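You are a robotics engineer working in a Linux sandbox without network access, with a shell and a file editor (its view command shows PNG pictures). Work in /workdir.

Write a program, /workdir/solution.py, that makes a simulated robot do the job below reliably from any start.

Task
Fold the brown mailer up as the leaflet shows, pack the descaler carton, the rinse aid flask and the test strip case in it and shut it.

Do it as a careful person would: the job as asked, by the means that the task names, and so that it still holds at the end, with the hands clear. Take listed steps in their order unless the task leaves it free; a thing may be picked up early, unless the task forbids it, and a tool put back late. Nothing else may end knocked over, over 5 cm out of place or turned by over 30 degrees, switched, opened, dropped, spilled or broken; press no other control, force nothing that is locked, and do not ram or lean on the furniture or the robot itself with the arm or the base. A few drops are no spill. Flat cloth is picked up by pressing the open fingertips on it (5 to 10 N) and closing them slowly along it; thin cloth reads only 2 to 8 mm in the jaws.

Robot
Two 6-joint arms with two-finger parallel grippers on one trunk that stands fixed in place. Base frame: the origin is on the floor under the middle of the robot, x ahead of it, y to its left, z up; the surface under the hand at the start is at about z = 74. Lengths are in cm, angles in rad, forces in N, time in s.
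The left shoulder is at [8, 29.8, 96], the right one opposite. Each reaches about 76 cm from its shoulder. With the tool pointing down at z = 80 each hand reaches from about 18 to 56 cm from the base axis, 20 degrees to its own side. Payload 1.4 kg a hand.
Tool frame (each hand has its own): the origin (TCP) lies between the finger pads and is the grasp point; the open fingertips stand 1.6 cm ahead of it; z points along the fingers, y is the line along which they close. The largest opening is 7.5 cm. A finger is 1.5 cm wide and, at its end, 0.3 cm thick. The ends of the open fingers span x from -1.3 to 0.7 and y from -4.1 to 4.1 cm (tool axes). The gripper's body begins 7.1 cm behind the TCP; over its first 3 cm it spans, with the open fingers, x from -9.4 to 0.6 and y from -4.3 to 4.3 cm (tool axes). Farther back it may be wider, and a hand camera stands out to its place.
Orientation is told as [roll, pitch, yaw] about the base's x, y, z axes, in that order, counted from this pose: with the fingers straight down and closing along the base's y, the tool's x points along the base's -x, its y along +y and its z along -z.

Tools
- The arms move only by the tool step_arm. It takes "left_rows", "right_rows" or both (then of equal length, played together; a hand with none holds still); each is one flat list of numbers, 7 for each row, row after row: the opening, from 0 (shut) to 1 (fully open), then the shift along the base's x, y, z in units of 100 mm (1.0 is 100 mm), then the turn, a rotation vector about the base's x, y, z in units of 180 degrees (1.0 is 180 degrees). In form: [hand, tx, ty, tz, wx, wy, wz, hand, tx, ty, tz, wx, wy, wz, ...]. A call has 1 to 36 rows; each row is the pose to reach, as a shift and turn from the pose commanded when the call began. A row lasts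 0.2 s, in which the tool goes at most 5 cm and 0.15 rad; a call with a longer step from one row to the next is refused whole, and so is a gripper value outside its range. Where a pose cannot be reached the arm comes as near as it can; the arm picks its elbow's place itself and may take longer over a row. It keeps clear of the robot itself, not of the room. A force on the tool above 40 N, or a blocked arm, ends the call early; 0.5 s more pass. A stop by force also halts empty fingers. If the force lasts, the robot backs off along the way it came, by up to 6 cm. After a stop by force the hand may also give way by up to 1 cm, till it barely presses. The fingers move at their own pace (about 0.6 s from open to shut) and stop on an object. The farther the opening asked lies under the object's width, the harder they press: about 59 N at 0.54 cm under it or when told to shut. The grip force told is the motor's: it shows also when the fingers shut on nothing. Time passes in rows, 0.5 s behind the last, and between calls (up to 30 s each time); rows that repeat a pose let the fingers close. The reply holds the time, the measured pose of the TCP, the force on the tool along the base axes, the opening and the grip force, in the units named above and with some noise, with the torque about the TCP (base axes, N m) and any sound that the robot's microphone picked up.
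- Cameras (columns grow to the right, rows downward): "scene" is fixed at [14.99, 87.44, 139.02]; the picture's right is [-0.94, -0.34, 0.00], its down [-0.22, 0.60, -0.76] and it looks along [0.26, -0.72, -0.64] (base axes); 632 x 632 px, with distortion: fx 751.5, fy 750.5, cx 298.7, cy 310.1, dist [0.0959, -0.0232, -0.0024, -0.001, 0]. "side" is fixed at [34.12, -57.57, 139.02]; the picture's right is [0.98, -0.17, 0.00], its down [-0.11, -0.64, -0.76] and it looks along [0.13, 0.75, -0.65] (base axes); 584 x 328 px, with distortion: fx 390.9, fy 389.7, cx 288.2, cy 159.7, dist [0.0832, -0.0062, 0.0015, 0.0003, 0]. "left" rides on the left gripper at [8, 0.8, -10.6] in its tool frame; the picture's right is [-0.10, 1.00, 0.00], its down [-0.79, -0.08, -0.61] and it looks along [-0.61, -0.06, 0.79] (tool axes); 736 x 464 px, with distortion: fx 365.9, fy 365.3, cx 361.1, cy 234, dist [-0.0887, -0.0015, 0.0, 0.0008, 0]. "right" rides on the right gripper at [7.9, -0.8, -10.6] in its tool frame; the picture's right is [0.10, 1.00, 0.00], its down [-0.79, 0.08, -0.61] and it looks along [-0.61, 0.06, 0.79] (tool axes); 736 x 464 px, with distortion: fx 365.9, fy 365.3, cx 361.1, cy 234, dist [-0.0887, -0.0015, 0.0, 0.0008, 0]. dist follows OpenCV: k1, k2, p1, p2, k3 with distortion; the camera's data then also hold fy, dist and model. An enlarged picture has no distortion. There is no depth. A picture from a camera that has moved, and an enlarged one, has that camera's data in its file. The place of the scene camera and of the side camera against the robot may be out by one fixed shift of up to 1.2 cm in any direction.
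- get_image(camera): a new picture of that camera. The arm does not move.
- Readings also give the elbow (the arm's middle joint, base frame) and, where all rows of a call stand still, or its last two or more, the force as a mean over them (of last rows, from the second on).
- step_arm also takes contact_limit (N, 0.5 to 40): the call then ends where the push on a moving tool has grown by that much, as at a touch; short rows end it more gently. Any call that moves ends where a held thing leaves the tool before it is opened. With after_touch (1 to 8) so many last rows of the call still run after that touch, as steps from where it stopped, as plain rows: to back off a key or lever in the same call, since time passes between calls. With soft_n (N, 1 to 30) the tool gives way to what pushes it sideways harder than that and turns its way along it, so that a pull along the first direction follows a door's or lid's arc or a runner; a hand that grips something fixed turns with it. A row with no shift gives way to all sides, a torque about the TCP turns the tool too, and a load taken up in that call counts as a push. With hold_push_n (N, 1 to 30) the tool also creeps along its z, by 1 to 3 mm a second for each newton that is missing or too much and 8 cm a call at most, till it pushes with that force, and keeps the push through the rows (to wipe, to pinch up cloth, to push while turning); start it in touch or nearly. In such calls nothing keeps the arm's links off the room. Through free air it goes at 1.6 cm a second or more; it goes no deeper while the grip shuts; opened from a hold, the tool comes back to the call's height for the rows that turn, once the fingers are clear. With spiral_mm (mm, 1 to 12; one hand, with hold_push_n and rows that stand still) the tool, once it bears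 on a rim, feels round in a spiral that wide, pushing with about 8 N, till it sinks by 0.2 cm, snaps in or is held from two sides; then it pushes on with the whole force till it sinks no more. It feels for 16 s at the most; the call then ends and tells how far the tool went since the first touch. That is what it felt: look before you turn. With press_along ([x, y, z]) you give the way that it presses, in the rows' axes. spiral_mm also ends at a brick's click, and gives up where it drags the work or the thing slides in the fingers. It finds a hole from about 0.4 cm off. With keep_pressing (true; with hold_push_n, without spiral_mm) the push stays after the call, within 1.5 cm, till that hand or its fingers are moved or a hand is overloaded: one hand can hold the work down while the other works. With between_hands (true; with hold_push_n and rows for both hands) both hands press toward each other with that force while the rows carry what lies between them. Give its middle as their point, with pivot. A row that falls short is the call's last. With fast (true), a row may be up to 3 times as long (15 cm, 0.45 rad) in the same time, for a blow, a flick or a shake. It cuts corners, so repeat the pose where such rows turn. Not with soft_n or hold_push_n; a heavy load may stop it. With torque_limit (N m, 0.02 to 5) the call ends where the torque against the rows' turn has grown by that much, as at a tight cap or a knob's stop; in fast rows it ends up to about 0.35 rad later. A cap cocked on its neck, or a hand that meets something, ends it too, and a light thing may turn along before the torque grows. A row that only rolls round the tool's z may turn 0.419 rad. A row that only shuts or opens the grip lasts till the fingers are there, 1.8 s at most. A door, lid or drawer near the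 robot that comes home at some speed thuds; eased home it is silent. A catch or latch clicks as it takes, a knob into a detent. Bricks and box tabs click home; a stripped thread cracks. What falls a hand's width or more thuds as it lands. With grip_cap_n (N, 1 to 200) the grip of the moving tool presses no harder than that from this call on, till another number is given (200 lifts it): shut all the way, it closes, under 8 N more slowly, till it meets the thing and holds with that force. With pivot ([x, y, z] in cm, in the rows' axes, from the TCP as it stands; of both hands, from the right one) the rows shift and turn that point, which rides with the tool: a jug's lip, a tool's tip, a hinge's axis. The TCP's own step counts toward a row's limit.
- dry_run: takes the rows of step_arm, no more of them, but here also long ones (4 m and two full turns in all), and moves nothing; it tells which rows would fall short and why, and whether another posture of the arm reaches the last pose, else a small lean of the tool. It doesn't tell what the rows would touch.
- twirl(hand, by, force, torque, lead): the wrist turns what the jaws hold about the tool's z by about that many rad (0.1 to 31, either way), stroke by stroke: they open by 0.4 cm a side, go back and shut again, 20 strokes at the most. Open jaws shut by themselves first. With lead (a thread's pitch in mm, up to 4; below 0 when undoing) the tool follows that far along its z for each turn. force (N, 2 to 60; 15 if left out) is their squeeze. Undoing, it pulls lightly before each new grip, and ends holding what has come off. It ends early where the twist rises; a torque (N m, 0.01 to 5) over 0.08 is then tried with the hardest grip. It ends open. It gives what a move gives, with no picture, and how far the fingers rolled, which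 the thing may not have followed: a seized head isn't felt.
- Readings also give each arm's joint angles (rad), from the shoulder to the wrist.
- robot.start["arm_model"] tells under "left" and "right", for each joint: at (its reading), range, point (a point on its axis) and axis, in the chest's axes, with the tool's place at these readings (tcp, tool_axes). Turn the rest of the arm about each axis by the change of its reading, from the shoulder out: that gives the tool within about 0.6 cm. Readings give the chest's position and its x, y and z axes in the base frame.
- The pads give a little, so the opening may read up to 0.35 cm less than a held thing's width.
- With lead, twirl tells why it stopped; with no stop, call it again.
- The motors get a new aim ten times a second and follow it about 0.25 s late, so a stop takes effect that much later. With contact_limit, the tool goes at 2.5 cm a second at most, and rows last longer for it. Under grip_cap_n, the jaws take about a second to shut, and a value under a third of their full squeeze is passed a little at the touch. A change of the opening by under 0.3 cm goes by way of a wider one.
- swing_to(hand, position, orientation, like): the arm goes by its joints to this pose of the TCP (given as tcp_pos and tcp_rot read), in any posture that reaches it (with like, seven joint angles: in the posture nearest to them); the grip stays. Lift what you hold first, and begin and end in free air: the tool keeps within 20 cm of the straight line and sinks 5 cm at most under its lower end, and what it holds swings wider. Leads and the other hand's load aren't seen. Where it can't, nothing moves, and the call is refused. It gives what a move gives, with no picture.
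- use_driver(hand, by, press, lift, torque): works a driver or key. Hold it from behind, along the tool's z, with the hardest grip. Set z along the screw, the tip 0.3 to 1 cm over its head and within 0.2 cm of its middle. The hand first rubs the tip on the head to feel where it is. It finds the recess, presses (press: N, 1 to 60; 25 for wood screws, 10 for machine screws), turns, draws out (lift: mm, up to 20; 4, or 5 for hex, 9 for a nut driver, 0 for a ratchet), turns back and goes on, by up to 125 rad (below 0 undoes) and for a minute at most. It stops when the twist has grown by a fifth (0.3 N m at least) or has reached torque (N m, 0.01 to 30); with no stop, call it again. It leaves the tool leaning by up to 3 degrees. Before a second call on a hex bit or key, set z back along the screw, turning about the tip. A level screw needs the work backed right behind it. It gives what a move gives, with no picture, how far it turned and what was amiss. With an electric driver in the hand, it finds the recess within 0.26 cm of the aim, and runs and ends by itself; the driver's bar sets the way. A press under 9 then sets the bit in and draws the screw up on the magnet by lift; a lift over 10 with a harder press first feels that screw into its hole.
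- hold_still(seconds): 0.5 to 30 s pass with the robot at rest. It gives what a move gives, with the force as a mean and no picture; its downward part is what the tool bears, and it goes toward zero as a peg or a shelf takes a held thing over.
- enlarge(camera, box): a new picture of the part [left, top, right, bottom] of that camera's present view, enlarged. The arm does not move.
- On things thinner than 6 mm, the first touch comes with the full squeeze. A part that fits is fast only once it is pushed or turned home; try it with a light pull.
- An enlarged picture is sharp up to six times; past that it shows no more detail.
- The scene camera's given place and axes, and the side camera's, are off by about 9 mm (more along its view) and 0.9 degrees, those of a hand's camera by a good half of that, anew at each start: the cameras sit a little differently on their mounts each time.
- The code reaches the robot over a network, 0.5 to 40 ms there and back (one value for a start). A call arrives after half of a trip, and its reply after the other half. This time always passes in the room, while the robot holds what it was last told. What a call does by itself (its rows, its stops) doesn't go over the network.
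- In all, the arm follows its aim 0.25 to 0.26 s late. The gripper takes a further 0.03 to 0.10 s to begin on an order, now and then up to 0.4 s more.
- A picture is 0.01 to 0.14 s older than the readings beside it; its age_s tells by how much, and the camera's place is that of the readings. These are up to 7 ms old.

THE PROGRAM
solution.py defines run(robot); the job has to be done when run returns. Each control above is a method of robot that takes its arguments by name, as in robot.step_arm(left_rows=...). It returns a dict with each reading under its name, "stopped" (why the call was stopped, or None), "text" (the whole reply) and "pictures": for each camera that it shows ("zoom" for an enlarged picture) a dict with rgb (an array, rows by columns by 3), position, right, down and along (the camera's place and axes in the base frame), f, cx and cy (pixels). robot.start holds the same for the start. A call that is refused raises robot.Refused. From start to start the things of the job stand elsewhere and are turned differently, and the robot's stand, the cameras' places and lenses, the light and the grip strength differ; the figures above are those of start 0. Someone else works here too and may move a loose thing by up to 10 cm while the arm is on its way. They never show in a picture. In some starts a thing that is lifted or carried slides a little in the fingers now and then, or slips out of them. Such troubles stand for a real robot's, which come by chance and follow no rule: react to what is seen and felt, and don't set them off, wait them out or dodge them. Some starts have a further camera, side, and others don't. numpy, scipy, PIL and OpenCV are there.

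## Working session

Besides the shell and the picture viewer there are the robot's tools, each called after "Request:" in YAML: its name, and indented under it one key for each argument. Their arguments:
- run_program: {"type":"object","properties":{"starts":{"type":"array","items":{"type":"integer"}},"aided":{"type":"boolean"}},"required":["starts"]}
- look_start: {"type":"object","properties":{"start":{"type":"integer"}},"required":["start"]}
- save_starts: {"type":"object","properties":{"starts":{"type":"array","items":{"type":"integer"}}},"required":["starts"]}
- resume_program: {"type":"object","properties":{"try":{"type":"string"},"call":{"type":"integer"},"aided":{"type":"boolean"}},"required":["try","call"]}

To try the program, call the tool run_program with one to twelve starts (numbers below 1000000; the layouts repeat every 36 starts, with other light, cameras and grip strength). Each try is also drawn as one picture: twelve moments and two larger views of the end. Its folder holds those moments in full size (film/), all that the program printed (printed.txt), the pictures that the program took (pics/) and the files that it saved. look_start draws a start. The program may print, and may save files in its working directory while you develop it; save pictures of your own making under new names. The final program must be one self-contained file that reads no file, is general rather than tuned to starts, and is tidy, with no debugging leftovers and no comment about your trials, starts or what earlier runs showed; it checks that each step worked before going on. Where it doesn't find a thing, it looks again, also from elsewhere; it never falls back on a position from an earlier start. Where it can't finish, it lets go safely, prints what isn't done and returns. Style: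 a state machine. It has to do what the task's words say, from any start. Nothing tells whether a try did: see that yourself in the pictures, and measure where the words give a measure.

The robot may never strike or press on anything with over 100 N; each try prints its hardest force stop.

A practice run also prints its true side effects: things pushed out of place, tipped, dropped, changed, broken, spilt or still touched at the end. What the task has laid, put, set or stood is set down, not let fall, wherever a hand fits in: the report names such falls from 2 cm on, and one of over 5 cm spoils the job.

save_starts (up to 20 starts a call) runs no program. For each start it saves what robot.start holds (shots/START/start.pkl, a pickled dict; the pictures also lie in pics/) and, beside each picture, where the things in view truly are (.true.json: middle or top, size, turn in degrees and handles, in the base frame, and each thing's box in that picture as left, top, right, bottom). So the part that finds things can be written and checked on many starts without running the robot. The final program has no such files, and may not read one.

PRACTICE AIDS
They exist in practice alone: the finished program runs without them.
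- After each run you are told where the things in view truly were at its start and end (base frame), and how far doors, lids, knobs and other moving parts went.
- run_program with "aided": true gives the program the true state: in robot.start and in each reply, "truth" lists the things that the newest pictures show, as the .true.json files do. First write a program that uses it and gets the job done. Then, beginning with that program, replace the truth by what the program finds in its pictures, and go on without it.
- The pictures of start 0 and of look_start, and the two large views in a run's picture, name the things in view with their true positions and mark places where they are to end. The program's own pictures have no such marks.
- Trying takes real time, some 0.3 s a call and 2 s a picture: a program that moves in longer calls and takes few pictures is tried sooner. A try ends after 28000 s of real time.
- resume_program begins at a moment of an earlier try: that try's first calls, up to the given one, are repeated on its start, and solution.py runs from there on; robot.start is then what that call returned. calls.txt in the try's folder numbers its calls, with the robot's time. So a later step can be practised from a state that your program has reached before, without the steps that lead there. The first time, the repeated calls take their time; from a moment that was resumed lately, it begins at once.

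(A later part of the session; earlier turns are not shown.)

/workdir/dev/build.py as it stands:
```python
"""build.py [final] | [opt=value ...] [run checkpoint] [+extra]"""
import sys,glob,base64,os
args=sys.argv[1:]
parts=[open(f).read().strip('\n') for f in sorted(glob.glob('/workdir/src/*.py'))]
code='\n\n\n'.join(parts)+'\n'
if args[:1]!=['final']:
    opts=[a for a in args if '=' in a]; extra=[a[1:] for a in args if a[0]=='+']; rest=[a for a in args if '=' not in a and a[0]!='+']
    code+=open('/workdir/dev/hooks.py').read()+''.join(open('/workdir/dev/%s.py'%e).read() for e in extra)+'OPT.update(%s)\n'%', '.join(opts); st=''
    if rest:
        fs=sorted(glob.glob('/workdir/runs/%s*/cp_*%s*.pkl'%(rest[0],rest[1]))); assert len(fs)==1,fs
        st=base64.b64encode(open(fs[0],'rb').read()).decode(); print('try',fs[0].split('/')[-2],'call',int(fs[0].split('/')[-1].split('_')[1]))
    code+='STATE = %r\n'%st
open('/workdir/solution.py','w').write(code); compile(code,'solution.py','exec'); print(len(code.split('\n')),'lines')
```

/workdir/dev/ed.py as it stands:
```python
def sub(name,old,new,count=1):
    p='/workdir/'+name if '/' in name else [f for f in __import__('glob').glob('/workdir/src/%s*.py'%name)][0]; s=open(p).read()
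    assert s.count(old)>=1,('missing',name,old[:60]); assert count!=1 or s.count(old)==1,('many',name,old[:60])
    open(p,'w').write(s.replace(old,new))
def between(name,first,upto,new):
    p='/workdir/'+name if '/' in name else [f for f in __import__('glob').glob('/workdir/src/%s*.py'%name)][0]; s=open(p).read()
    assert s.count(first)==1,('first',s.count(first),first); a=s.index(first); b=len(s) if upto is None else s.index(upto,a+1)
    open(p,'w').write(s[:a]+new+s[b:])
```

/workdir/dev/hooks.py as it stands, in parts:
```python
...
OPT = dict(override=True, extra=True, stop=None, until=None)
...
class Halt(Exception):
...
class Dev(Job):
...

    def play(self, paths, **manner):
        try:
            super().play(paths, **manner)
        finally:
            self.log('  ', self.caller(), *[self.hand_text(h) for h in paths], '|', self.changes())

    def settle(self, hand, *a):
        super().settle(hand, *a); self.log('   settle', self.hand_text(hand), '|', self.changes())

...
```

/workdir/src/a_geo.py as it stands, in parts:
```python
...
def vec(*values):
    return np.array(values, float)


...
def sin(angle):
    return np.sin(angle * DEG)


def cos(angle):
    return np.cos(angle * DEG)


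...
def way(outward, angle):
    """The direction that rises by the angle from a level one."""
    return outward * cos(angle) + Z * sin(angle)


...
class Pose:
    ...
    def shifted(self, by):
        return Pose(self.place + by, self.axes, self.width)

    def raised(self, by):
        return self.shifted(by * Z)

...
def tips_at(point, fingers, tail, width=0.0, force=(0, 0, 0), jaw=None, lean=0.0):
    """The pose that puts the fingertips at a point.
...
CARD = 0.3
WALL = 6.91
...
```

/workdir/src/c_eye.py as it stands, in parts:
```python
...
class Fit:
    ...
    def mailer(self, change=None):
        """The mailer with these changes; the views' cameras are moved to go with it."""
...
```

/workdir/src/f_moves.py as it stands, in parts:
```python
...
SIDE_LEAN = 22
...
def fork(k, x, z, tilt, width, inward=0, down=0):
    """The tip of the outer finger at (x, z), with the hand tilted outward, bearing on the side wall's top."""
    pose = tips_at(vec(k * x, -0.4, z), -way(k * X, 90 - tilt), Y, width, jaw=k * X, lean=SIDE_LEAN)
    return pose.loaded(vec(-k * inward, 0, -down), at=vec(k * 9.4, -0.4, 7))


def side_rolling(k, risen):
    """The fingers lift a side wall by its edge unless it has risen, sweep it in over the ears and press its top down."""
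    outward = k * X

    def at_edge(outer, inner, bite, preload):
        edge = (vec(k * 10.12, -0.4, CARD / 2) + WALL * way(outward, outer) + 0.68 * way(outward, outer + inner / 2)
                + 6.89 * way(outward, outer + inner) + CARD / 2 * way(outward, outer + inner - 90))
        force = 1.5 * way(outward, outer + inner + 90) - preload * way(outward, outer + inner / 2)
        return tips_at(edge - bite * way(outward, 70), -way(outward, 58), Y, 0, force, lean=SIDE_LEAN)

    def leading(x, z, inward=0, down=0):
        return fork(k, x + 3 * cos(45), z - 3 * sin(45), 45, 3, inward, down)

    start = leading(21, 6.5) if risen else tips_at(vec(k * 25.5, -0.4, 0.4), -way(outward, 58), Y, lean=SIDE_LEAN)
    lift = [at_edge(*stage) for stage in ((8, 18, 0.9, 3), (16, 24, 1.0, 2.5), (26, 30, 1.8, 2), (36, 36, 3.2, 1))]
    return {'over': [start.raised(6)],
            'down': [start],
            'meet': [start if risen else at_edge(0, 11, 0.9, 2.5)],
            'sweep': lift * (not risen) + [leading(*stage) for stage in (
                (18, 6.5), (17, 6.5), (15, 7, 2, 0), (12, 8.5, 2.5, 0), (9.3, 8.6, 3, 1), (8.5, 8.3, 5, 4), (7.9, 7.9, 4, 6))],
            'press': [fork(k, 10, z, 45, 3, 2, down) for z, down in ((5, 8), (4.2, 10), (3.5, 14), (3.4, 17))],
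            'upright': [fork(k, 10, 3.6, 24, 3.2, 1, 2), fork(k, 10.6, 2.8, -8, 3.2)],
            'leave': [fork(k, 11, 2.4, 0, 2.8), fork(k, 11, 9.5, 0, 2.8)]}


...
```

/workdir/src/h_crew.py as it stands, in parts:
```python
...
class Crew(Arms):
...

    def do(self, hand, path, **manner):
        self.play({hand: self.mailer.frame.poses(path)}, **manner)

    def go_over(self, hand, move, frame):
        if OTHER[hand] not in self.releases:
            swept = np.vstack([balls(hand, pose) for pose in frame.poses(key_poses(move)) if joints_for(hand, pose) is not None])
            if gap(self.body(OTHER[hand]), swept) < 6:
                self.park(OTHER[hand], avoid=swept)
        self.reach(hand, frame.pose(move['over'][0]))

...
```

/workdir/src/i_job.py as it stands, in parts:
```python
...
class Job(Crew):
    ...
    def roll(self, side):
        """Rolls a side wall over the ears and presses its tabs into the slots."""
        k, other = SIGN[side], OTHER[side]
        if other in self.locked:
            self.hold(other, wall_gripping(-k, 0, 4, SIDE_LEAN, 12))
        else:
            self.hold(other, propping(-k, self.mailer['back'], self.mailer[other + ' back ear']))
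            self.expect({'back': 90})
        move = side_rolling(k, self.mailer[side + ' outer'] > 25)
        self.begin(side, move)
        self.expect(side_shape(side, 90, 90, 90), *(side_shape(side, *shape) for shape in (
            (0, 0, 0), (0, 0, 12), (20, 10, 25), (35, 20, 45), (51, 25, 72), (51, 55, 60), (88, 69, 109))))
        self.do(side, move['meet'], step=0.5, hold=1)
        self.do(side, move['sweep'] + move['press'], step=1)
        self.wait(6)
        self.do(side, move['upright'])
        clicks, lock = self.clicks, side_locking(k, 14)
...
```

```bash
cd /workdir; sim/run - <<'E'
from ed import *
sub('/workdir/dev/hooks.py',"""    def settle(self, hand, *a):""","""    def do(self, hand, path, **manner):
        if OPT.get('fine') and len(path) > 2 and any(f.name in OPT['fine'] for f in traceback.extract_stack()):
            hold = manner.pop('hold', 0)
            for i, pose in enumerate(path):
                super().do(hand, [pose], **manner, hold=hold * (i == len(path) - 1))
        else:
            super().do(hand, path, **manner)

    def settle(self, hand, *a):""")
sub('/workdir/dev/hooks.py',"""    def play(self, paths, **manner):
        try:""","""    def play(self, paths, **manner):
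        if OPT.get('calls') and self.robot.n > OPT['calls']:
            raise Halt('calls')
        try:""")
E
python3 dev/build.py 064_start7 0366 fine="['roll']" calls=398
```

```text
try 064_start7 call 366
2349 linesTraceback (most recent call last):
  File "<stdin>", line 2, in <module>
  File "/workdir/dev/ed.py", line 2, in sub
    p='/workdir/'+name if '/' in name else [f for f in __import__('glob').glob('/workdir/src/%s*.py'%name)][0]; s=open(p).read()
                                                                                                                  ~~~~^^^
FileNotFoundError: [Errno 2] No such file or directory: '/workdir//workdir/dev/hooks.py'
```

Request:
resume_program:
  try: "064_start7"
  call: 366
  aided: true

```text
start 7: the program ran to its end; ended at 980 s after 236 calls; force stops 1, the hardest at 40 N; side effects: none; picture: runs/065_start7/film.png
truly, at the start (base frame, cm): brown mailer middle [36.3, 6.9, 74.1], turned -83.0 degrees; descaler carton middle [30.7, -24.2, 74.9], turned -39.0 degrees; brown mailer inside top [36.7, 7.0, 74.3], turned -83.0 degrees; rinse aid flask middle [34.3, 41.3, 75.0], turned -22.0 degrees; test strip case middle [52.2, -18.2, 74.8], turned 65.0 degrees; brown mailer right front ear middle [29.1, -6.0, 74.1], turned to -0.0 degrees (shut 90.0, open 0.0); brown mailer right wall top middle [38.4, -10.0, 74.1], turned to 0.0 degrees (shut 90.0, open 0.0); brown mailer right outer wall middle [37.9, -6.3, 74.1], turned to -0.0 degrees (shut 90.0, open 0.0); brown mailer right inner wall middle [38.9, -13.7, 74.1], turned to 0.0 degrees (shut 90.0, open 0.0); brown mailer left front ear middle [26.2, 17.6, 74.1], turned to -0.0 degrees (shut 90.0, open 0.0); brown mailer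 left outer wall middle [34.6, 20.1, 74.1], turned to -0.0 degrees (shut 90.0, open 0.0); brown mailer front wall middle [27.5, 5.8, 74.1], turned to 0.0 degrees (shut 90.0, open 0.0); brown mailer left wall top middle [34.1, 23.9, 74.1], turned to 0.0 degrees (shut 90.0, open 0.0); brown mailer right back ear middle [46.4, -3.8, 74.1], turned to 0.0 degrees (shut 90.0, open 0.0); brown mailer left inner wall middle [33.7, 27.6, 74.1], turned to 0.0 degrees (shut 90.0, open 0.0); brown mailer left back ear middle [43.4, 19.8, 74.1], turned to 0.0 degrees (shut 90.0, open 0.0)
truly, at the end (base frame, cm): brown mailer middle [39.6, -0.4, 74.1], turned -87.0 degrees; descaler carton middle [24.2, -23.7, 74.9], turned 89.0 degrees; brown mailer inside top [40.0, -0.3, 74.3], turned -87.0 degrees; rinse aid flask middle [34.3, 41.3, 75.0], turned -22.0 degrees; test strip case middle [53.1, -24.8, 74.8], turned -3.0 degrees; brown mailer right inner wall middle [40.8, -20.0, 76.9], turned to 44.7 degrees (shut 90.0, open 0.0); brown mailer left front ear middle [35.9, 8.9, 77.6], turned to 89.3 degrees (shut 90.0, open 0.0); brown mailer left inner wall middle [38.4, 20.4, 74.2], turned to 0.5 degrees (shut 90.0, open 0.0); brown mailer right front ear middle [37.0, -10.2, 77.6], turned to 84.9 degrees (shut 90.0, open 0.0); brown mailer left wall top middle [38.6, 16.7, 74.2], turned to -0.6 degrees (shut 90.0, open 0.0); brown mailer right wall top middle [40.7, -17.4, 74.4], turned to 2.4 degrees (shut 90.0, open 0.0); brown mailer left back ear middle [42.7, 9.5, 77.9], turned to 86.5 degrees (shut 90.0, open 0.0); brown mailer left outer wall middle [38.8, 12.9, 74.2], turned to 0.2 degrees (shut 90.0, open 0.0); brown mailer right outer wall middle [40.4, -13.6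, 74.2], turned to 1.5 degrees (shut 90.0, open 0.0); brown mailer right back ear middle [43.9, -9.8, 77.9], turned to 85.3 degrees (shut 90.0, open 0.0); brown mailer left lid wing middle [51.2, 8.5, 83.0], turned to 101.6 degrees (shut 90.0, open 0.0)
truly, parts that move: brown mailer right front ear turns from 90 (shut) to 0 (open) degrees: -0 at the start, -23.3 to 155.7 on the way, 84.9 at the end; brown mailer right wall top turns from 90 (shut) to 0 (open) degrees: 0 at the start, -0.9 to 3.1 on the way, 2.4 at the end; brown mailer right outer wall turns from 90 (shut) to 0 (open) degrees: -0 at the start, -2.4 to 1.9 on the way, 1.5 at the end; brown mailer right inner wall turns from 90 (shut) to 0 (open) degrees: 0 at the start, 0 to 55.2 on the way, 44.7 at the end; brown mailer left front ear turns from 90 (shut) to 0 (open) degrees: -0 at the start, -23.3 to 153.9 on the way, 89.3 at the end; brown mailer left outer wall turns from 90 (shut) to 0 (open) degrees: -0 at the start, -1.1 to 1.9 on the way, 0.2 at the end; brown mailer front wall turns from 90 (shut) to 0 (open) degrees: 0 at the start, 0 to 145 on the way, 86.6 at the end; brown mailer left wall top turns from 90 (shut) to 0 (open) degrees: 0 at the start, -0.7 to 0.2 on the way, -0.6 at the end
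Not done: the step "roll right" keeps failing. Not packed: test strip case, descaler carton, rinse aid flask. The mailer is not shut.
roll.r@582 roll.r@642 twist.r@703 roll.r@771 roll.r@835 carry@900 roll.r@916 end t980
```

```bash
cd /workdir; sim/run - <<'E'
from ed import *
sub('dev/hooks.py',"""    def settle(self, hand, *a):""","""    def do(self, hand, path, **manner):
        if OPT.get('fine') and len(path) > 2 and any(f.name in OPT['fine'] for f in traceback.extract_stack()):
            hold = manner.pop('hold', 0)
            for i, pose in enumerate(path):
                super().do(hand, [pose], **manner, hold=hold * (i == len(path) - 1))
        else:
            super().do(hand, path, **manner)

    def settle(self, hand, *a):""")
sub('dev/hooks.py',"""    def play(self, paths, **manner):
        try:""","""    def play(self, paths, **manner):
        if OPT.get('calls') and self.robot.n > OPT['calls']:
            raise Halt('calls')
        try:""")
E
python3 dev/build.py 064_start7 0366 fine="['roll']" calls=394 && grep -c "OPT.get('fine')" solution.py
```

```text
try 064_start7 call 366
2359 lines
1
```

Request:
resume_program:
  try: "064_start7"
  call: 366
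  aided: true

```text
start 7: the program ran to its end; ended at 613 s after 29 calls; force stops 0; side effects: kit box left back ear is still touched; kit box right inner is still touched; picture: runs/066_start7/film.png
truly, at the start (base frame, cm): brown mailer middle [36.3, 6.9, 74.1], turned -83.0 degrees; descaler carton middle [30.7, -24.2, 74.9], turned -39.0 degrees; brown mailer inside top [36.7, 7.0, 74.3], turned -83.0 degrees; rinse aid flask middle [34.3, 41.3, 75.0], turned -22.0 degrees; test strip case middle [52.2, -18.2, 74.8], turned 65.0 degrees; brown mailer right front ear middle [29.1, -6.0, 74.1], turned to -0.0 degrees (shut 90.0, open 0.0); brown mailer right wall top middle [38.4, -10.0, 74.1], turned to 0.0 degrees (shut 90.0, open 0.0); brown mailer right outer wall middle [37.9, -6.3, 74.1], turned to -0.0 degrees (shut 90.0, open 0.0); brown mailer right inner wall middle [38.9, -13.7, 74.1], turned to 0.0 degrees (shut 90.0, open 0.0); brown mailer left front ear middle [26.2, 17.6, 74.1], turned to -0.0 degrees (shut 90.0, open 0.0); brown mailer left outer wall middle [34.6, 20.1, 74.1], turned to -0.0 degrees (shut 90.0, open 0.0); brown mailer front wall middle [27.5, 5.8, 74.1], turned to 0.0 degrees (shut 90.0, open 0.0); brown mailer left wall top middle [34.1, 23.9, 74.1], turned to 0.0 degrees (shut 90.0, open 0.0); brown mailer right back ear middle [46.4, -3.8, 74.1], turned to 0.0 degrees (shut 90.0, open 0.0); brown mailer left inner wall middle [33.7, 27.6, 74.1], turned to 0.0 degrees (shut 90.0, open 0.0); brown mailer left back ear middle [43.4, 19.8, 74.1], turned to 0.0 degrees (shut 90.0, open 0.0)
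truly, at the end (base frame, cm): brown mailer middle [38.6, -0.2, 74.1], turned -90.0 degrees; descaler carton middle [24.2, -23.7, 74.9], turned 89.0 degrees; brown mailer inside top [39.0, -0.2, 74.3], turned -90.0 degrees; rinse aid flask middle [34.3, 41.3, 75.0], turned -22.0 degrees; test strip case middle [53.1, -24.8, 74.8], turned -3.0 degrees; brown mailer right inner wall middle [38.6, -10.6, 80.9], turned to 105.6 degrees (shut 90.0, open 0.0); brown mailer left back ear middle [41.4, 9.4, 77.3], turned to 87.6 degrees (shut 90.0, open 0.0); brown mailer right wall top middle [38.6, -13.9, 80.3], turned to 12.0 degrees (shut 90.0, open 0.0); brown mailer left front ear middle [35.3, 9.3, 77.6], turned to 89.7 degrees (shut 90.0, open 0.0); brown mailer right front ear middle [35.4, -9.4, 77.6], turned to 97.5 degrees (shut 90.0, open 0.0); brown mailer right outer wall middle [38.6, -11.9, 77.1], turned to 57.3 degrees (shut 90.0, open 0.0); brown mailer right back ear middle [41.5, -9.8, 77.3], turned to 88.5 degrees (shut 90.0, open 0.0); brown mailer left outer wall middle [38.5, 13.1, 74.2], turned to 0.2 degrees (shut 90.0, open 0.0); brown mailer left lid wing middle [48.4, 8.0, 84.3], turned to 102.0 degrees (shut 90.0, open 0.0); brown mailer left wall top middle [38.5, 16.9, 74.2], turned to -0.5 degrees (shut 90.0, open 0.0); brown mailer right lid wing middle [48.5, -9.1, 84.3], turned to 85.1 degrees (shut 90.0, open 0.0)
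truly, parts that move: brown mailer right front ear turns from 90 (shut) to 0 (open) degrees: -0 at the start, -0 to 97.5 on the way, 97.5 at the end; brown mailer right wall top turns from 90 (shut) to 0 (open) degrees: 0 at the start, -0.6 to 15 on the way, 12 at the end; brown mailer right outer wall turns from 90 (shut) to 0 (open) degrees: -0 at the start, -0 to 57.6 on the way, 57.3 at the end; brown mailer right inner wall turns from 90 (shut) to 0 (open) degrees: 0 at the start, 0 to 105.6 on the way, 105.6 at the end; brown mailer left front ear turns from 90 (shut) to 0 (open) degrees: -0 at the start, -0 to 89.7 on the way, 89.7 at the end; brown mailer left outer wall turns from 90 (shut) to 0 (open) degrees: -0 at the start, -0 to 0.2 on the way, 0.2 at the end; brown mailer front wall turns from 90 (shut) to 0 (open) degrees: 0 at the start, 0 to 86.5 on the way, 86.4 at the end; brown mailer left wall top turns from 90 (shut) to 0 (open) degrees: 0 at the start, -0.5 to 0 on the way, -0.5 at the end
halted calls
roll.r@582 end t613
```

```bash
cd /workdir; dev/lg 066 376 400
```

```text
379 t 595 look roll>begin:36 (38.9 -0.1 -88) F86 B91 L-82 lfe88 lbe89 lw101 rfe89 rbe83 rw84 ri11 cpu 0.1
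379 t 595 off (0.17 0.29 1.3) lbe2
380 t 596 roll>begin:36 r e[0 0.3 0 ] F[0 0 2] w0.00
383 t 600 roll:39 r e[0.4 0.5 0.1] F[5 1 -1] w0.00
384 t 601 roll:40 r e[0.6 0.4 0.2] F[2 0 -1] w0.00 | ro4 rt6 ri21
385 t 602 roll:40 r e[0.8 0.5 0.2] F[2 -1 -2] w0.00 | ro10 rt11 ri28
386 t 603 roll:40 r e[0.6 0.5 0.4] F[3 0 -3] w0.00 | ro14 rt15 ri38
387 t 604 roll:40 r e[0.3 0.5 0.4] F[2 3 -1] w0.00 | ro16 ri63
388 t 606 roll:40 r e[-0.5 0.1 0.3] F[2 1 2] w2.99 | ro10 rt11 ri60
389 t 606 roll:40 r e[-0.6 -0.1 0.1] F[2 0 1] w2.98 | ro14 ri64
390 t 608 roll:40 r e[0.2 0.2 0.2] F[2 2 -1] w2.98 | rbe87 ro24 rt14 ri86
391 t 609 roll:40 r e[0.2 0.2 -0.5] F[6 0 2] w2.97 | ro49 ri80
392 t 610 roll:40 r e[0.7 0.2 -0.9] F[2 -2 3] w2.97 | ro58 rt12 ri103
393 t 611 roll:40 r e[1 0.1 -1.1] F[1 -1 7] w2.92 | rfe93 ri106
394 t 612 roll:40 r e[0.5 0 -1.4] F[5 -3 14] w2.92 | rfe95
395 t 613 roll:40 r e[0.5 -0.1 -2 ] F[9 -7 22] w2.85 | rfe98
395 t 613 END roll.r@582
```

```bash
cd /workdir; sim/run - <<'E'
from ed import *
between('f',"def side_rolling(k, risen):","            'press': [fork(",'''def side_rolling(k, outer, bend):
    """The fingers lift a side wall by its edge, push it upright, sweep its inner half in over the ears and press its top down.

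    `outer` is the angle of the outer wall and `bend` that between it and the inner wall.
    """
    outward = k * X

    def edge(outer, bend):
        return (vec(k * 10.12, -0.4, CARD / 2) + WALL * way(outward, outer) + 0.68 * way(outward, outer + bend / 2)
                + 6.89 * way(outward, outer + bend) + CARD / 2 * way(outward, outer + bend - 90))

    def lifting(outer, more, preload):
        force = 1.0 * way(outward, outer + bend + more + 90) - preload * way(outward, outer + (bend + more) / 2)
        bite = np.interp(bend, (12, 40), (0.9, 1.8)) * way(outward, max(70, outer + bend + more))
        return tips_at(edge(outer, bend + more) - bite, -way(outward, 58), Y, 0, force, lean=SIDE_LEAN)

    def leading(x, z, inward=0, down=0):
        return fork(k, x + 3 * cos(45), z - 3 * sin(45), 45, 3, inward, down)

    if outer > 16:
        start = meet = leading(max(19, k * edge(outer, bend)[0] + 1.5), 5)
        lift = []
    else:
        meet = lifting(0, 0, 2.5)
        start = meet.shifted(1.4 * outward - 0.1 * Z)
        lift = [lifting(*stage) for stage in ((4, 12, 2), (12, 19, 1), (22, 22, 0.7), (33, 23, 0.5), (46, 22, 0.5))]
    return {'over': [start.raised(6)],
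            'down': [start],
            'meet': [meet],
            'sweep': lift + [leading(*stage) for stage in (
                (19, 6), (15.4, 4.3, 0.5), (13.5, 5, 1.5), (11.6, 5.9, 2), (10.3, 6.7, 2.5), (9.3, 8.5, 3, 1), (8.5, 8.3, 5, 4),
                (7.9, 7.9, 4, 6))],
''')
sub('i',"side_rolling(k, self.mailer[side + ' outer'] > 25)","side_rolling(k, self.mailer[side + ' outer'], self.mailer[side + ' top'] + self.mailer[side + ' inner'])")
E
python3 dev/build.py 064_start7 0366 fine="['roll']" until=630
```

```text
try 064_start7 call 366
2371 lines
```

Request:
resume_program:
  try: "064_start7"
  call: 366
  aided: true

```text
start 7: the program ran to its end; ended at 639 s after 44 calls; force stops 1, the hardest at 40 N; side effects: none; picture: runs/067_start7/film.png
truly, at the start (base frame, cm): brown mailer middle [36.3, 6.9, 74.1], turned -83.0 degrees; descaler carton middle [30.7, -24.2, 74.9], turned -39.0 degrees; brown mailer inside top [36.7, 7.0, 74.3], turned -83.0 degrees; rinse aid flask middle [34.3, 41.3, 75.0], turned -22.0 degrees; test strip case middle [52.2, -18.2, 74.8], turned 65.0 degrees; brown mailer right front ear middle [29.1, -6.0, 74.1], turned to -0.0 degrees (shut 90.0, open 0.0); brown mailer right wall top middle [38.4, -10.0, 74.1], turned to 0.0 degrees (shut 90.0, open 0.0); brown mailer right outer wall middle [37.9, -6.3, 74.1], turned to -0.0 degrees (shut 90.0, open 0.0); brown mailer right inner wall middle [38.9, -13.7, 74.1], turned to 0.0 degrees (shut 90.0, open 0.0); brown mailer left front ear middle [26.2, 17.6, 74.1], turned to -0.0 degrees (shut 90.0, open 0.0); brown mailer left outer wall middle [34.6, 20.1, 74.1], turned to -0.0 degrees (shut 90.0, open 0.0); brown mailer front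 wall middle [27.5, 5.8, 74.1], turned to 0.0 degrees (shut 90.0, open 0.0); brown mailer left wall top middle [34.1, 23.9, 74.1], turned to 0.0 degrees (shut 90.0, open 0.0); brown mailer right back ear middle [46.4, -3.8, 74.1], turned to 0.0 degrees (shut 90.0, open 0.0); brown mailer left inner wall middle [33.7, 27.6, 74.1], turned to 0.0 degrees (shut 90.0, open 0.0); brown mailer left back ear middle [43.4, 19.8, 74.1], turned to 0.0 degrees (shut 90.0, open 0.0)
truly, at the end (base frame, cm): brown mailer middle [38.8, 6.5, 74.2], turned -100.0 degrees; descaler carton middle [24.2, -23.7, 74.9], turned 89.0 degrees; brown mailer inside top [39.2, 6.4, 74.3], turned -100.0 degrees; rinse aid flask middle [34.3, 41.3, 75.0], turned -22.0 degrees; test strip case middle [53.1, -24.8, 74.8], turned -3.0 degrees; brown mailer right inner wall middle [35.9, -9.3, 83.1], turned to 14.2 degrees (shut 90.0, open 0.0); brown mailer left front ear middle [37.3, 16.4, 77.6], turned to 89.5 degrees (shut 90.0, open 0.0); brown mailer right wall top middle [36.2, -7.8, 79.7], turned to 1.3 degrees (shut 90.0, open 0.0); brown mailer left back ear middle [44.3, 15.2, 77.9], turned to 89.2 degrees (shut 90.0, open 0.0); brown mailer front wall middle [33.3, 7.5, 77.6], turned to 86.2 degrees (shut 90.0, open 0.0); brown mailer left wall top middle [41.9, 23.3, 74.2], turned to -0.5 degrees (shut 90.0, open 0.0); brown mailer left outer wall middle [41.2, 19.6, 74.2], turned to 0.0 degrees (shut 90.0, open 0.0); brown mailer left inner wall middle [42.5, 26.9, 74.2], turned to 0.5 degrees (shut 90.0, open 0.0); brown mailer left lid wing middle [52.5, 12.3, 82.8], turned to 101.9 degrees (shut 90.0, open 0.0); brown mailer right outer wall middle [36.6, -5.4, 76.8], turned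 to 50.1 degrees (shut 90.0, open 0.0); brown mailer right front ear middle [33.9, -2.3, 77.6], turned to 90.4 degrees (shut 90.0, open 0.0)
truly, parts that move: brown mailer right front ear turns from 90 (shut) to 0 (open) degrees: -0 at the start, -0 to 91.7 on the way, 90.4 at the end; brown mailer right wall top turns from 90 (shut) to 0 (open) degrees: 0 at the start, -0.6 to 12.2 on the way, 1.3 at the end; brown mailer right outer wall turns from 90 (shut) to 0 (open) degrees: -0 at the start, -0 to 90.4 on the way, 50.1 at the end; brown mailer right inner wall turns from 90 (shut) to 0 (open) degrees: 0 at the start, 0 to 29.4 on the way, 14.2 at the end; brown mailer left front ear turns from 90 (shut) to 0 (open) degrees: -0 at the start, -0 to 89.7 on the way, 89.5 at the end; brown mailer left outer wall turns from 90 (shut) to 0 (open) degrees: -0 at the start, -0 to 0.2 on the way, 0 at the end; brown mailer front wall turns from 90 (shut) to 0 (open) degrees: 0 at the start, 0 to 86.5 on the way, 86.2 at the end; brown mailer left wall top turns from 90 (shut) to 0 (open) degrees: 0 at the start, -0.5 to 0 on the way, -0.5 at the end
roll right: an arm was stopped
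halted ('carry',)
roll.r@582 ! end t638
```

```bash
cd /workdir; dev/lg 067 376 500
```

```text
379 t 595 look roll>begin:48 (39.1 0.1 -88) F86 B91 L-82 lfe87 lbe89 lw101 rfe89 rbe83 rw84 ri11 cpu 0.1
379 t 595 off (0.12 0.38 1.5) lbe3
380 t 597 roll>begin:48 r e[0.1 0.2 -0.1] F[0 0 2] w0.00
382 t 599 roll:51 r e[0.2 0.4 0.2] F[5 1 -2] w0.00
383 t 600 roll:52 r e[0.3 0.4 0.3] F[2 0 -1] w0.00 | rt6 ri21
384 t 601 roll:52 r e[0.3 0.4 0.3] F[1 0 -4] w0.00 | ro9 rt10 ri27
385 t 602 roll:52 r e[0.3 0.5 0.5] F[2 -2 -3] w0.00 | ro17 rt12 ri29
386 t 604 roll:52 r e[0.3 0.4 0.3] F[1 0 -2] w0.00 | ro30
387 t 605 roll:52 r e[0.2 0.4 0.4] F[1 0 -2] w0.00 | rbe88 ro44
388 t 607 roll:52 r e[-0.3 0.1 0.2] F[-1 0 2] w3.00 | ro30 rt4 ri18
389 t 608 roll:52 r e[0.1 0.5 0.1] F[2 1 1] w2.99 | ro41
390 t 609 roll:52 r e[0.1 0.4 0.4] F[2 3 -1] w2.99 | ro54 rt2 ri14
391 t 610 roll:52 r e[0 0.5 0.5] F[2 2 -3] w2.99 | ro74 mailer[38.6, 0.0, 74.2] y-90 t0
392 t 611 roll:52 r e[0.3 0.6 0.4] F[2 0 -3] w2.98 | lbe88 rbe90 ro90
393 t 612 roll:52 r e[-0.4 0.5 1.3] F[3 -1 -4] w2.98 | mailer[38.4, 0.1, 74.2] y-91 t0
394 t 613 roll:52 r e[-1.1 0.7 1.2] F[10 -2 4] w2.97
395 t 614 roll:52 r e[-1.3 0.5 0.9] F[11 -5 10] w2.96 | mailer[38.5, 0.6, 74.1] y-91 t0
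396 t 615 roll:52 r e[-1.1 0.3 0.3] F[13 -5 18] w3.00 | mailer[38.7, 0.9, 74.1] y-91 t0
397 t 616 roll:52 r e[-1.2 0.2 -0.3] F[15 -6 22] w3.04
398 t 617 roll:52 r e[-1.2 0.4 -0.5] F[18 -8 28] w3.07
399 t 617 roll:52 r e[-1.2 0.4 -0.6] F[17 -8 30] w3.09
400 t 624 wait 6
401 t 626 ** stopped in row 9 (right hand): the force on the tool passed its limit at 40 N (the readings are from after the stop)
403 t 628 roll:54 r e[0 -0.1 0 ] F[2 0 -1] w3.15 | lbe90 mailer[39.0, 1.6, 74.2] y-90 t0
403 t 628 SETBACK
403 t 628 STATE recover
404 t 630 recover:850 r e[-0.5 -0.3 0.3] F[0 0 -2] w5.18 | ro79 mailer[39.1, 1.8, 74.2] y-91 t0
405 t 632 recover:850 l e[-0.3 -0.4 -0.1] F[-2 0 -1] w2.22 | B78 rbe85 ro73 mailer[39.1, 2.8, 74.2] y-93 t1
405 t 632 STATE inspect
410 t 638 look inspect:867 (39.1 6.9 -99) F86 B77 L-84 lfe87 lbe88 lw102 rfe88 rbe83 rw85 ro42 rt10 ri34 cpu 0.2
410 t 638 off (-0.08 0.24 0.8) ro-8 rt9 ri20 OVERRIDE
410 t 638 END roll.r@582 !
```

```bash
cd /workdir; sim/run - <<'E'
from ed import *
sub('f',"""(19, 6), (15.4, 4.3, 0.5), (13.5, 5, 1.5), (11.6, 5.9, 2), (10.3, 6.7, 2.5), (9.3, 8.5, 3, 1), (8.5, 8.3, 5, 4),
                (7.9, 7.9, 4, 6))],""","""(18, 7), (15, 7.3, 1.5), (12, 8.7, 2), (9.3, 8.8, 3, 0.5), (8.5, 8.4, 5, 4), (7.9, 7.9, 4, 6))],""")
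sub('f',"leading(max(19, k * edge(outer, bend)[0] + 1.5), 5)","leading(max(18, k * edge(outer, bend)[0] + 1.5), 6.5)")
E
python3 dev/build.py 064_start7 0366 fine="['roll']" until=900
```

```text
try 064_start7 call 366
2370 lines
```

Request:
resume_program:
  try: "064_start7"
  call: 366
  aided: true

```text
start 7: the program ran to its end; ended at 867 s after 226 calls; force stops 4, the hardest at 44 N; side effects: none; picture: runs/068_start7/film.png
truly, at the start (base frame, cm): brown mailer middle [36.3, 6.9, 74.1], turned -83.0 degrees; descaler carton middle [30.7, -24.2, 74.9], turned -39.0 degrees; brown mailer inside top [36.7, 7.0, 74.3], turned -83.0 degrees; rinse aid flask middle [34.3, 41.3, 75.0], turned -22.0 degrees; test strip case middle [52.2, -18.2, 74.8], turned 65.0 degrees; brown mailer right front ear middle [29.1, -6.0, 74.1], turned to -0.0 degrees (shut 90.0, open 0.0); brown mailer right wall top middle [38.4, -10.0, 74.1], turned to 0.0 degrees (shut 90.0, open 0.0); brown mailer right outer wall middle [37.9, -6.3, 74.1], turned to -0.0 degrees (shut 90.0, open 0.0); brown mailer right inner wall middle [38.9, -13.7, 74.1], turned to 0.0 degrees (shut 90.0, open 0.0); brown mailer left front ear middle [26.2, 17.6, 74.1], turned to -0.0 degrees (shut 90.0, open 0.0); brown mailer left outer wall middle [34.6, 20.1, 74.1], turned to -0.0 degrees (shut 90.0, open 0.0); brown mailer front wall middle [27.5, 5.8, 74.1], turned to 0.0 degrees (shut 90.0, open 0.0); brown mailer left wall top middle [34.1, 23.9, 74.1], turned to 0.0 degrees (shut 90.0, open 0.0); brown mailer right back ear middle [46.4, -3.8, 74.1], turned to 0.0 degrees (shut 90.0, open 0.0); brown mailer left inner wall middle [33.7, 27.6, 74.1], turned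 to 0.0 degrees (shut 90.0, open 0.0); brown mailer left back ear middle [43.4, 19.8, 74.1], turned to 0.0 degrees (shut 90.0, open 0.0)
truly, at the end (base frame, cm): brown mailer middle [39.9, 0.5, 74.1], turned -87.0 degrees; descaler carton middle [24.2, -23.7, 74.9], turned 89.0 degrees; brown mailer inside top [40.3, 0.6, 74.3], turned -87.0 degrees; rinse aid flask middle [34.3, 41.3, 75.0], turned -22.0 degrees; test strip case middle [53.1, -24.8, 74.8], turned -3.0 degrees; brown mailer right inner wall middle [40.5, -10.7, 81.9], turned to 63.2 degrees (shut 90.0, open 0.0); brown mailer right wall top middle [40.7, -13.6, 79.9], turned to 35.0 degrees (shut 90.0, open 0.0); brown mailer left front ear middle [36.0, 9.8, 77.7], turned to 89.4 degrees (shut 90.0, open 0.0); brown mailer left inner wall middle [38.7, 21.3, 74.2], turned to 0.4 degrees (shut 90.0, open 0.0); brown mailer right front ear middle [37.1, -9.1, 77.7], turned to 90.6 degrees (shut 90.0, open 0.0); brown mailer left wall top middle [38.9, 17.6, 74.2], turned to -0.5 degrees (shut 90.0, open 0.0); brown mailer right outer wall middle [40.6, -11.4, 76.9], turned to 51.6 degrees (shut 90.0, open 0.0); brown mailer left back ear middle [43.0, 10.3, 77.9], turned to 89.2 degrees (shut 90.0, open 0.0); brown mailer left outer wall middle [39.1, 13.8, 74.2], turned to 0.3 degrees (shut 90.0, open 0.0); brown mailer left lid wing middle [51.5, 9.4, 83.1], turned to 101.7 degrees (shut 90.0, open 0.0); brown mailer right back ear middle [44.1, -8.9, 77.9], turned to 85.0 degrees (shut 90.0, open 0.0)
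truly, parts that move: brown mailer right front ear turns from 90 (shut) to 0 (open) degrees: -0 at the start, -0 to 93 on the way, 90.6 at the end; brown mailer right wall top turns from 90 (shut) to 0 (open) degrees: 0 at the start, -0.6 to 75 on the way, 35 at the end; brown mailer right outer wall turns from 90 (shut) to 0 (open) degrees: -0 at the start, -0 to 90.5 on the way, 51.6 at the end; brown mailer right inner wall turns from 90 (shut) to 0 (open) degrees: 0 at the start, 0 to 114.2 on the way, 63.2 at the end; brown mailer left front ear turns from 90 (shut) to 0 (open) degrees: -0 at the start, -0 to 89.7 on the way, 89.4 at the end; brown mailer left outer wall turns from 90 (shut) to 0 (open) degrees: -0 at the start, -0 to 0.7 on the way, 0.3 at the end; brown mailer front wall turns from 90 (shut) to 0 (open) degrees: 0 at the start, 0 to 86.5 on the way, 85.1 at the end; brown mailer left wall top turns from 90 (shut) to 0 (open) degrees: 0 at the start, -0.5 to 0 on the way, -0.5 at the end
roll right: an arm was stopped
roll right: an arm was stopped
roll right: an arm was stopped
roll right: an arm was stopped
Not done: the step "roll right" keeps failing. Not packed: test strip case, descaler carton, rinse aid flask. The mailer is not shut.
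roll.r@582 ! roll.r@642 ! roll.r@691 ! carry@740 roll.r@758 roll.r@824 ! end t867
```

```bash
cd /workdir; dev/lg 068 386 700
```

```text
386 t 603 roll:51 r e[0.3 0.4 0.4] F[1 0 -2] w0.01 | ro18 ri29
387 t 604 roll:51 r e[0.3 0.4 0.4] F[1 -1 -2] w0.01 | ro31
388 t 606 roll:51 r e[0.1 0.4 0.4] F[1 -1 -2] w0.01 | rbe88 ro45 ri27
389 t 608 roll:51 r e[-0.2 0.1 0 ] F[0 0 2] w3.00 | ro36 rt4 ri19
390 t 609 roll:51 r e[0.1 0.1 0 ] F[1 2 -1] w3.00 | ro54
391 t 610 roll:51 r e[0.4 0.3 0.3] F[1 3 -1] w3.00 | ro78 ri17
392 t 611 roll:51 r e[0.1 0.6 0.3] F[5 -1 2] w2.99 | lbe88 rbe90 ro90 rt12 ri22 mailer[38.5, -0.1, 74.2] y-91 t0
393 t 612 roll:51 r e[-0.1 0.6 0.2] F[7 0 5] w2.99 | rt35 ri25
394 t 613 roll:51 r e[0.2 0.6 0.4] F[3 0 6] w3.07 | rt64
395 t 614 roll:51 r e[0.1 0.5 -0.1] F[5 -3 13] w3.09
396 t 614 roll:51 r e[0.1 0.5 -0.8] F[9 -4 20] w3.17 | rt67
397 t 615 roll:51 r e[0 0.6 -1 ] F[11 -6 28] w3.20
398 t 616 roll:51 r e[-0.1 0.6 -0.9] F[10 -7 30] w3.20
399 t 623 wait 6
400 t 625 roll:53 r e[0.9 -1.3 -4.8] F[4 -9 25] w3.15 | ri23 mailer[38.7, 0.4, 74.1] y-90 t0
401 t 626 roll:55 r e[2.8 -1.4 -4.5] F[-2 -6 25] w0.02 | rt72 ri20
402 t 628 roll:57 r e[2.7 -1.2 -4.2] F[-2 -9 29] w0.02
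403 t 629 ** stopped in row 4 (right hand): the force on the tool passed its limit at 42 N (the readings are from after the stop)
405 t 630 roll:58 r e[0 0 -0.1] F[0 0 1] w0.01 | ro86 ri23
405 t 630 SETBACK
405 t 630 STATE recover
406 t 633 recover:849 r e[0.2 0 0.3] F[1 1 -1] w1.99 | ri14
407 t 635 recover:849 l e[0 -0.5 0.1] F[0 1 -2] w2.22 | B79 rbe85 ro51 rt41
407 t 635 STATE inspect
412 t 642 look inspect:866 (39.0 0.9 -89) F86 B79 L-84 lfe88 lbe90 lw102 rfe89 rbe83 rw84 ro48 rt19 ri43 cpu 0.2
412 t 642 off (-0.13 0.27 0.7) ro-3 rt-22 ri28 OVERRIDE
412 t 642 STATE roll right
416 t 645 look hold>begin:44 (38.7 0.8 -90) F86 B78 L-84 lfe89 lbe89 lw101 rfe91 rbe85 rw86 ro51 rt41 ri14 cpu 0.1
416 t 645 off (0.05 -0.02 0.3)
417 t 647 hold>begin:44 l e[0.2 0.3 0 ] F[-1 1 1] w2.98
422 t 652 hold>shut_on:44 l e[0 -0.2 -0.1] F[2 2 1] w0.21
423 t 654 roll>hold:44 l e[0 0.4 0.1] F[1 0 13] w0.21 | B92 rbe88 mailer[38.7, 0.3, 74.2] y-88 t0
427 t 657 look roll>begin:47 (39.2 0.7 -87) F86 B91 L-82 lfe89 lbe89 lw101 rfe91 rbe85 rw85 ro49 rt41 ri14 cpu 0.1
427 t 657 off (0.02 0.47 1.1) rbe-3
428 t 658 roll>begin:47 r e[0 0.1 -0.1] F[-1 1 2] w3.02
429 t 660 roll:50 r e[0 -0.2 -0.1] F[0 1 2] w3.02
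430 t 660 roll:51 r e[0 0 0.4] F[-1 0 -2] w3.02
431 t 662 roll:51 r e[0.6 0.4 0 ] F[2 3 -2] w3.02
432 t 663 roll:51 r e[0.7 0.4 0.1] F[1 3 -1] w3.02 | ro71
433 t 664 roll:51 r e[0.8 0.6 -0.1] F[1 0 -0] w3.02 | ro86
434 t 665 roll:51 r e[0.6 0.8 0.2] F[4 0 4] w3.05 | rbe90 ro90 rt54 ri16
435 t 666 roll:51 r e[0 0.8 0.5] F[8 -1 13] w2.88 | rt67 ri25
436 t 668 roll:51 r e[0 0.7 -0.1] F[8 -3 16] w3.06 | mailer[38.7, 0.5, 74.1] y-89 t0
437 t 668 roll:51 r e[0 0.7 -0.7] F[11 -6 23] w3.12
438 t 669 roll:51 r e[-0.1 0.8 -0.9] F[15 -6 28] w3.20 | rt68 ri23
439 t 670 roll:51 r e[-0.1 0.8 -0.9] F[13 -8 31] w3.21
440 t 676 wait 6
441 t 678 ** stopped in row 4 (right hand): the force on the tool passed its limit at 40 N (the readings are from after the stop)
443 t 680 roll:53 r e[0 0 -0] F[0 0 0] w3.21 | lbe90 ro88 rt62 ri20 mailer[39.0, 1.3, 74.2] y-88 t0
443 t 680 SETBACK
443 t 680 STATE recover
444 t 682 recover:849 r e[0 -0.2 0 ] F[-1 0 -2] w5.19 | ro51 rt41 ri14
445 t 684 recover:849 l e[-0.1 -0.5 0 ] F[-1 0 -1] w2.21 | B79 rbe85
445 t 684 STATE inspect
450 t 691 look inspect:866 (39.3 1.9 -87) F86 B79 L-84 lfe89 lbe89 lw102 rfe90 rbe85 rw84 ro47 rt19 ri43 cpu 0.2
450 t 691 off (-0.20 0.33 1.7) ro-3 rt-22 ri29 OVERRIDE
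450 t 691 STATE roll right
454 t 694 look hold>begin:44 (38.9 1.7 -88) F86 B78 L-84 lfe89 lbe89 lw101 rfe91 rbe85 rw86 ro51 rt41 ri14 cpu 0.1
454 t 694 off (0.03 -0.09 1.1)
455 t 696 hold>begin:44 l e[0.1 0 0.1] F[0 0 2] w2.97
456 t 697 hold>shut_on:44 l e[0.1 -0.2 0.1] F[0 0 4] w0.20
457 t 699 roll>hold:44 l e[-0.1 0.1 0.1] F[1 1 13] w0.20 | B92 rbe88
461 t 702 look roll>begin:47 (39.4 1.7 -86) F86 B91 L-81 lfe89 lbe89 lw101 rfe91 rbe85 rw85 ro50 rt41 ri14 cpu 0.1
461 t 702 off (0.02 0.43 1.6) rbe-3
462 t 704 roll>begin:47 r e[0.1 0.1 -0.1] F[-1 1 1] w2.95
463 t 705 roll:50 r e[0 0 0] F[-1 -1 2] w2.95
464 t 706 roll:51 r e[0.1 0.2 0.5] F[-2 0 0] w2.95
465 t 707 roll:51 r e[0.5 0.5 0 ] F[1 3 -1] w2.95
466 t 708 roll:51 r e[0.4 0.6 0.1] F[0 1 -2] w2.95 | ro69
467 t 709 roll:51 r e[0.8 0.8 -0.1] F[1 -3 1] w2.95 | ro86 rt44
468 t 710 roll:51 r e[0.6 0.8 0.2] F[3 -2 3] w2.99 | rbe90 ro90 rt55 ri17
469 t 711 roll:51 r e[0 0.9 0.5] F[5 -3 6] w3.01 | rt67 ri25
470 t 712 roll:51 r e[-0.2 0.8 -0.1] F[8 -3 15] w3.06
471 t 713 roll:51 r e[-0.2 0.7 -0.8] F[10 -5 21] w3.12 | ri23
472 t 713 roll:51 r e[-0.3 0.9 -0.9] F[14 -6 29] w3.24 | rt69
473 t 714 roll:51 r e[-0.3 0.9 -1 ] F[13 -7 32] w3.18
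474 t 721 wait 6
475 t 723 roll:53 r e[0.7 -0.2 -4.8] F[4 -9 24] w3.10 | mailer[39.3, 1.8, 74.1] y-87 t0
476 t 724 roll:55 r e[2.6 -0.2 -4.5] F[-1 -7 26] w0.00 | rt74 ri18
477 t 725 roll:57 r e[2.4 0 -4.2] F[-1 -10 31] w0.00
478 t 727 ** stopped in row 4 (right hand): the force on the tool passed its limit at 44 N (the readings are from after the stop)
480 t 728 roll:58 r e[0.1 0 0 ] F[0 -2 3] w0.01 | ro88
480 t 728 SETBACK
480 t 728 STATE recover
481 t 730 recover:849 r e[0.2 -0.1 0.3] F[0 -1 -1] w2.02 | rt42 ri14
482 t 733 recover:849 l e[-0.1 -0.1 0.2] F[0 0 -2] w2.22 | B79 rbe85 ro51
482 t 733 STATE inspect
487 t 740 look inspect:866 (39.6 2.5 -86) F86 B79 L-84 lfe89 lbe89 lw102 rfe91 rbe85 rw84 ro47 rt20 ri44 cpu 0.2
487 t 740 off (-0.27 0.27 1.7) ro-4 rt-23 ri30 OVERRIDE
487 t 740 STATE carry
492 t 743 look carry>begin:999 (39.3 2.0 -87) F87 B78 L-82 lfe89 lbe89 lw101 rfe90 rbe85 rw85 ro51 rt42 ri14 cpu 0.1
492 t 743 off (0.17 0.01 1.5)
493 t 745 carry>begin:999 l e[0.3 0 0.1] F[2 0 1] w3.98
497 t 749 carry>shut_on:0 l e[0 0 0] F[2 2 -0] w0.25
498 t 751 carry:2 l e[0.2 -0.2 -0.2] F[-2 -1 1] w0.25 | F84 B77 mailer[39.8, 0.2, 74.3] y-90 t2
502 t 756 carry>let_go:6 l e[-0.1 -0.1 0.3] F[0 0 -2] w3.01
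502 t 756 STATE inspect
506 t 758 look inspect:866 (40.1 0.6 -89) F85 B76 L-83 lfe89 lbe89 lw102 rfe90 rbe85 rw84 ro50 rt43 ri15 cpu 0.1
506 t 758 off (-0.21 0.24 1.7)
506 t 758 STATE roll right
510 t 762 look hold>begin:44 (39.7 0.4 -90) F85 B75 L-83 lfe89 lbe89 lw101 rfe90 rbe85 rw85 ro50 rt43 ri15 cpu 0.1
510 t 762 off (-0.02 -0.12 1.1)
511 t 764 hold>begin:44 l e[0.2 0 0.2] F[0 1 1] w3.00
513 t 766 hold>shut_on:44 l e[-0.3 0.1 0.1] F[1 2 0] w0.21 | mailer[39.7, -0.2, 74.2] y-90 t0
514 t 768 roll>hold:44 l e[-0.1 0.7 0.2] F[0 0 14] w0.21 | B92 lbe87 rbe88 mailer[39.5, -0.3, 74.2] y-88 t0
518 t 771 look roll>begin:47 (40.0 0.1 -86) F85 B91 L-82 lfe89 lbe89 lw101 rfe90 rbe85 rw85 ro49 rt43 ri15 cpu 0.1
518 t 771 off (0.06 0.51 1.7) rbe-3
519 t 772 roll>begin:47 r e[-0.1 0.3 0 ] F[-1 1 2] w3.01
524 t 777 roll:50 r e[-0.1 -0.1 0.1] F[0 -2 0] w3.01
525 t 778 roll:51 r e[0 0.2 0.6] F[-1 -1 -2] w3.01
526 t 779 roll:51 r e[0.5 0.2 -0.1] F[0 2 -2] w3.01
527 t 781 roll:51 r e[0.6 0.1 -0.2] F[0 3 -2] w3.01 | ro69
528 t 782 roll:51 r e[0.8 0.2 -0.2] F[1 2 -0] w3.06 | ro85
529 t 783 roll:51 r e[0.6 0.5 0.1] F[3 0 3] w3.05 | rbe90 ro90 rt52
530 t 784 roll:51 r e[0.1 0.6 0.4] F[6 -2 10] w2.94 | rt67 ri25
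531 t 785 roll:51 r e[-0.1 0.4 0 ] F[5 -2 12] w3.17
532 t 786 roll:51 r e[-0.2 0.3 -0.8] F[10 -4 21] w3.17
533 t 786 roll:51 r e[-0.2 0.4 -1.2] F[12 -7 27] w3.27 | ri23
534 t 787 roll:51 r e[-0.3 0.5 -1 ] F[12 -7 31] w3.25 | rt69
535 t 794 wait 6 | ri22
536 t 796 roll:53 r e[0.6 -1.2 -1 ] F[2 -2 3] w3.25 | ri84 mailer[39.7, 0.1, 74.1] y-87 t0
537 t 798 roll:55 r e[0.5 -1.1 -0.7] F[6 -3 8] w1.06 | rt66 ri114
538 t 799 roll:57 r e[0.4 -1.1 -0.8] F[2 0 12] w1.09
539 t 801 roll:58 r e[0.4 -1 -0.5] F[3 -1 16] w1.17
540 t 806 roll>let_go:59 r e[0.3 0 0.3] F[0 0 -2] w2.79 | rfe88 rbe88 ro52 rt43 ri66
541 t 807 roll:61 r e[0.1 -0.2 -1 ] F[0 0 1] w0.01
546 t 813 roll:63 r e[-0.4 0.3 0.2] F[1 -1 19] w0.01 | ro49 rt46 ri73
547 t 815 roll:64 r e[0.1 -0.3 -0.1] F[0 -1 -1] w0.01 | rt43 ri66
548 t 818 roll>let_go:67 l e[0 -0.2 0.5] F[0 0 -1] w2.19 | B79 lbe89 rbe85
548 t 818 STATE inspect
553 t 824 look inspect:866 (40.0 0.7 -86) F85 B79 L-83 lfe89 lbe90 lw103 rfe90 rbe86 rw84 ro36 rt26 ri51 cpu 0.2
553 t 824 off (-0.16 0.31 1.5) ro-12 rt-17 ri-15 OVERRIDE
553 t 824 STATE roll right
557 t 828 look hold>begin:44 (39.7 0.5 -87) F85 B78 L-82 lfe89 lbe88 lw101 rfe89 rbe85 rw86 ro49 rt44 ri66 cpu 0.1
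557 t 828 off (-0.03 -0.04 1.2)
558 t 830 hold>begin:44 l e[0 0.3 -0.1] F[-1 -1 1] w3.00
563 t 835 hold>shut_on:44 l e[0 0.1 0 ] F[-1 -2 -0] w0.19
564 t 837 roll>hold:44 l e[0.1 0.2 0.2] F[1 0 14] w0.19 | B92 rbe88
568 t 839 look roll>begin:47 (40.2 0.5 -85) F85 B91 L-81 lfe89 lbe88 lw100 rfe89 rbe85 rw86 ro48 rt43 ri66 cpu 0.1
568 t 839 off (0.01 0.52 1.7) rbe-3
569 t 841 roll>begin:47 r e[0 0.3 0 ] F[0 1 2] w3.06
573 t 845 roll:50 r e[0 0 0] F[-2 -2 0] w3.06
574 t 846 roll:51 r e[0.1 0.2 0.5] F[0 1 -2] w3.06
575 t 847 roll:51 r e[0.4 0.3 0.2] F[0 2 -2] w3.06
576 t 848 roll:51 r e[0.5 0.3 -0.1] F[1 3 -1] w3.06 | ro59
577 t 850 roll:51 r e[0.3 0.2 -0.4] F[4 1 3] w3.06 | ro81 rt39
578 t 851 roll:51 r e[0 0.2 -0.8] F[10 -2 11] w3.01 | ro85 rt29 ri74
579 t 851 roll:51 r e[-0.5 0.2 -1.2] F[11 -5 16] w3.02 | ro87 rt24 ri77
580 t 852 roll:51 r e[-0.2 0 -1.9] F[9 -6 22] w2.98 | rfe90 rbe90 ro90 rt21
581 t 853 roll:51 r e[0 -0.2 -2.5] F[12 -7 28] w2.94 | rt24 ri75 mailer[39.9, 0.5, 74.1] y-86 t0
582 t 854 roll:51 r e[0 -0.1 -2.8] F[14 -8 33] w2.89 | rfe93 rbe95
583 t 855 ** stopped in row 1 (right hand): the force on the tool passed its limit at 41 N (the readings are from after the stop)
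585 t 856 roll:51 r e[0 0 -0] F[1 -1 2] w2.81 | rfe91 rbe90 rt33 ri65
585 t 856 SETBACK
585 t 856 STATE recover
586 t 858 recover:849 r e[0 -0.2 0.3] F[0 0 -1] w4.87 | rt35 ri63
587 t 861 recover:849 l e[-0.1 -0.2 0.3] F[0 0 -1] w2.21 | B79 rbe85 ro52
587 t 861 STATE inspect
592 t 867 look inspect:866 (40.3 1.1 -85) F85 B80 L-83 lfe89 lbe89 lw102 rfe89 rbe86 rw84 ro51 rt26 ri73 cpu 0.2
592 t 867 off (-0.22 0.36 1.5) rt-9 ri10
592 t 867 END roll.r@582 ! roll.r@642 ! roll.r@691 ! carry@740 roll.r@758 roll.r@824 !
```

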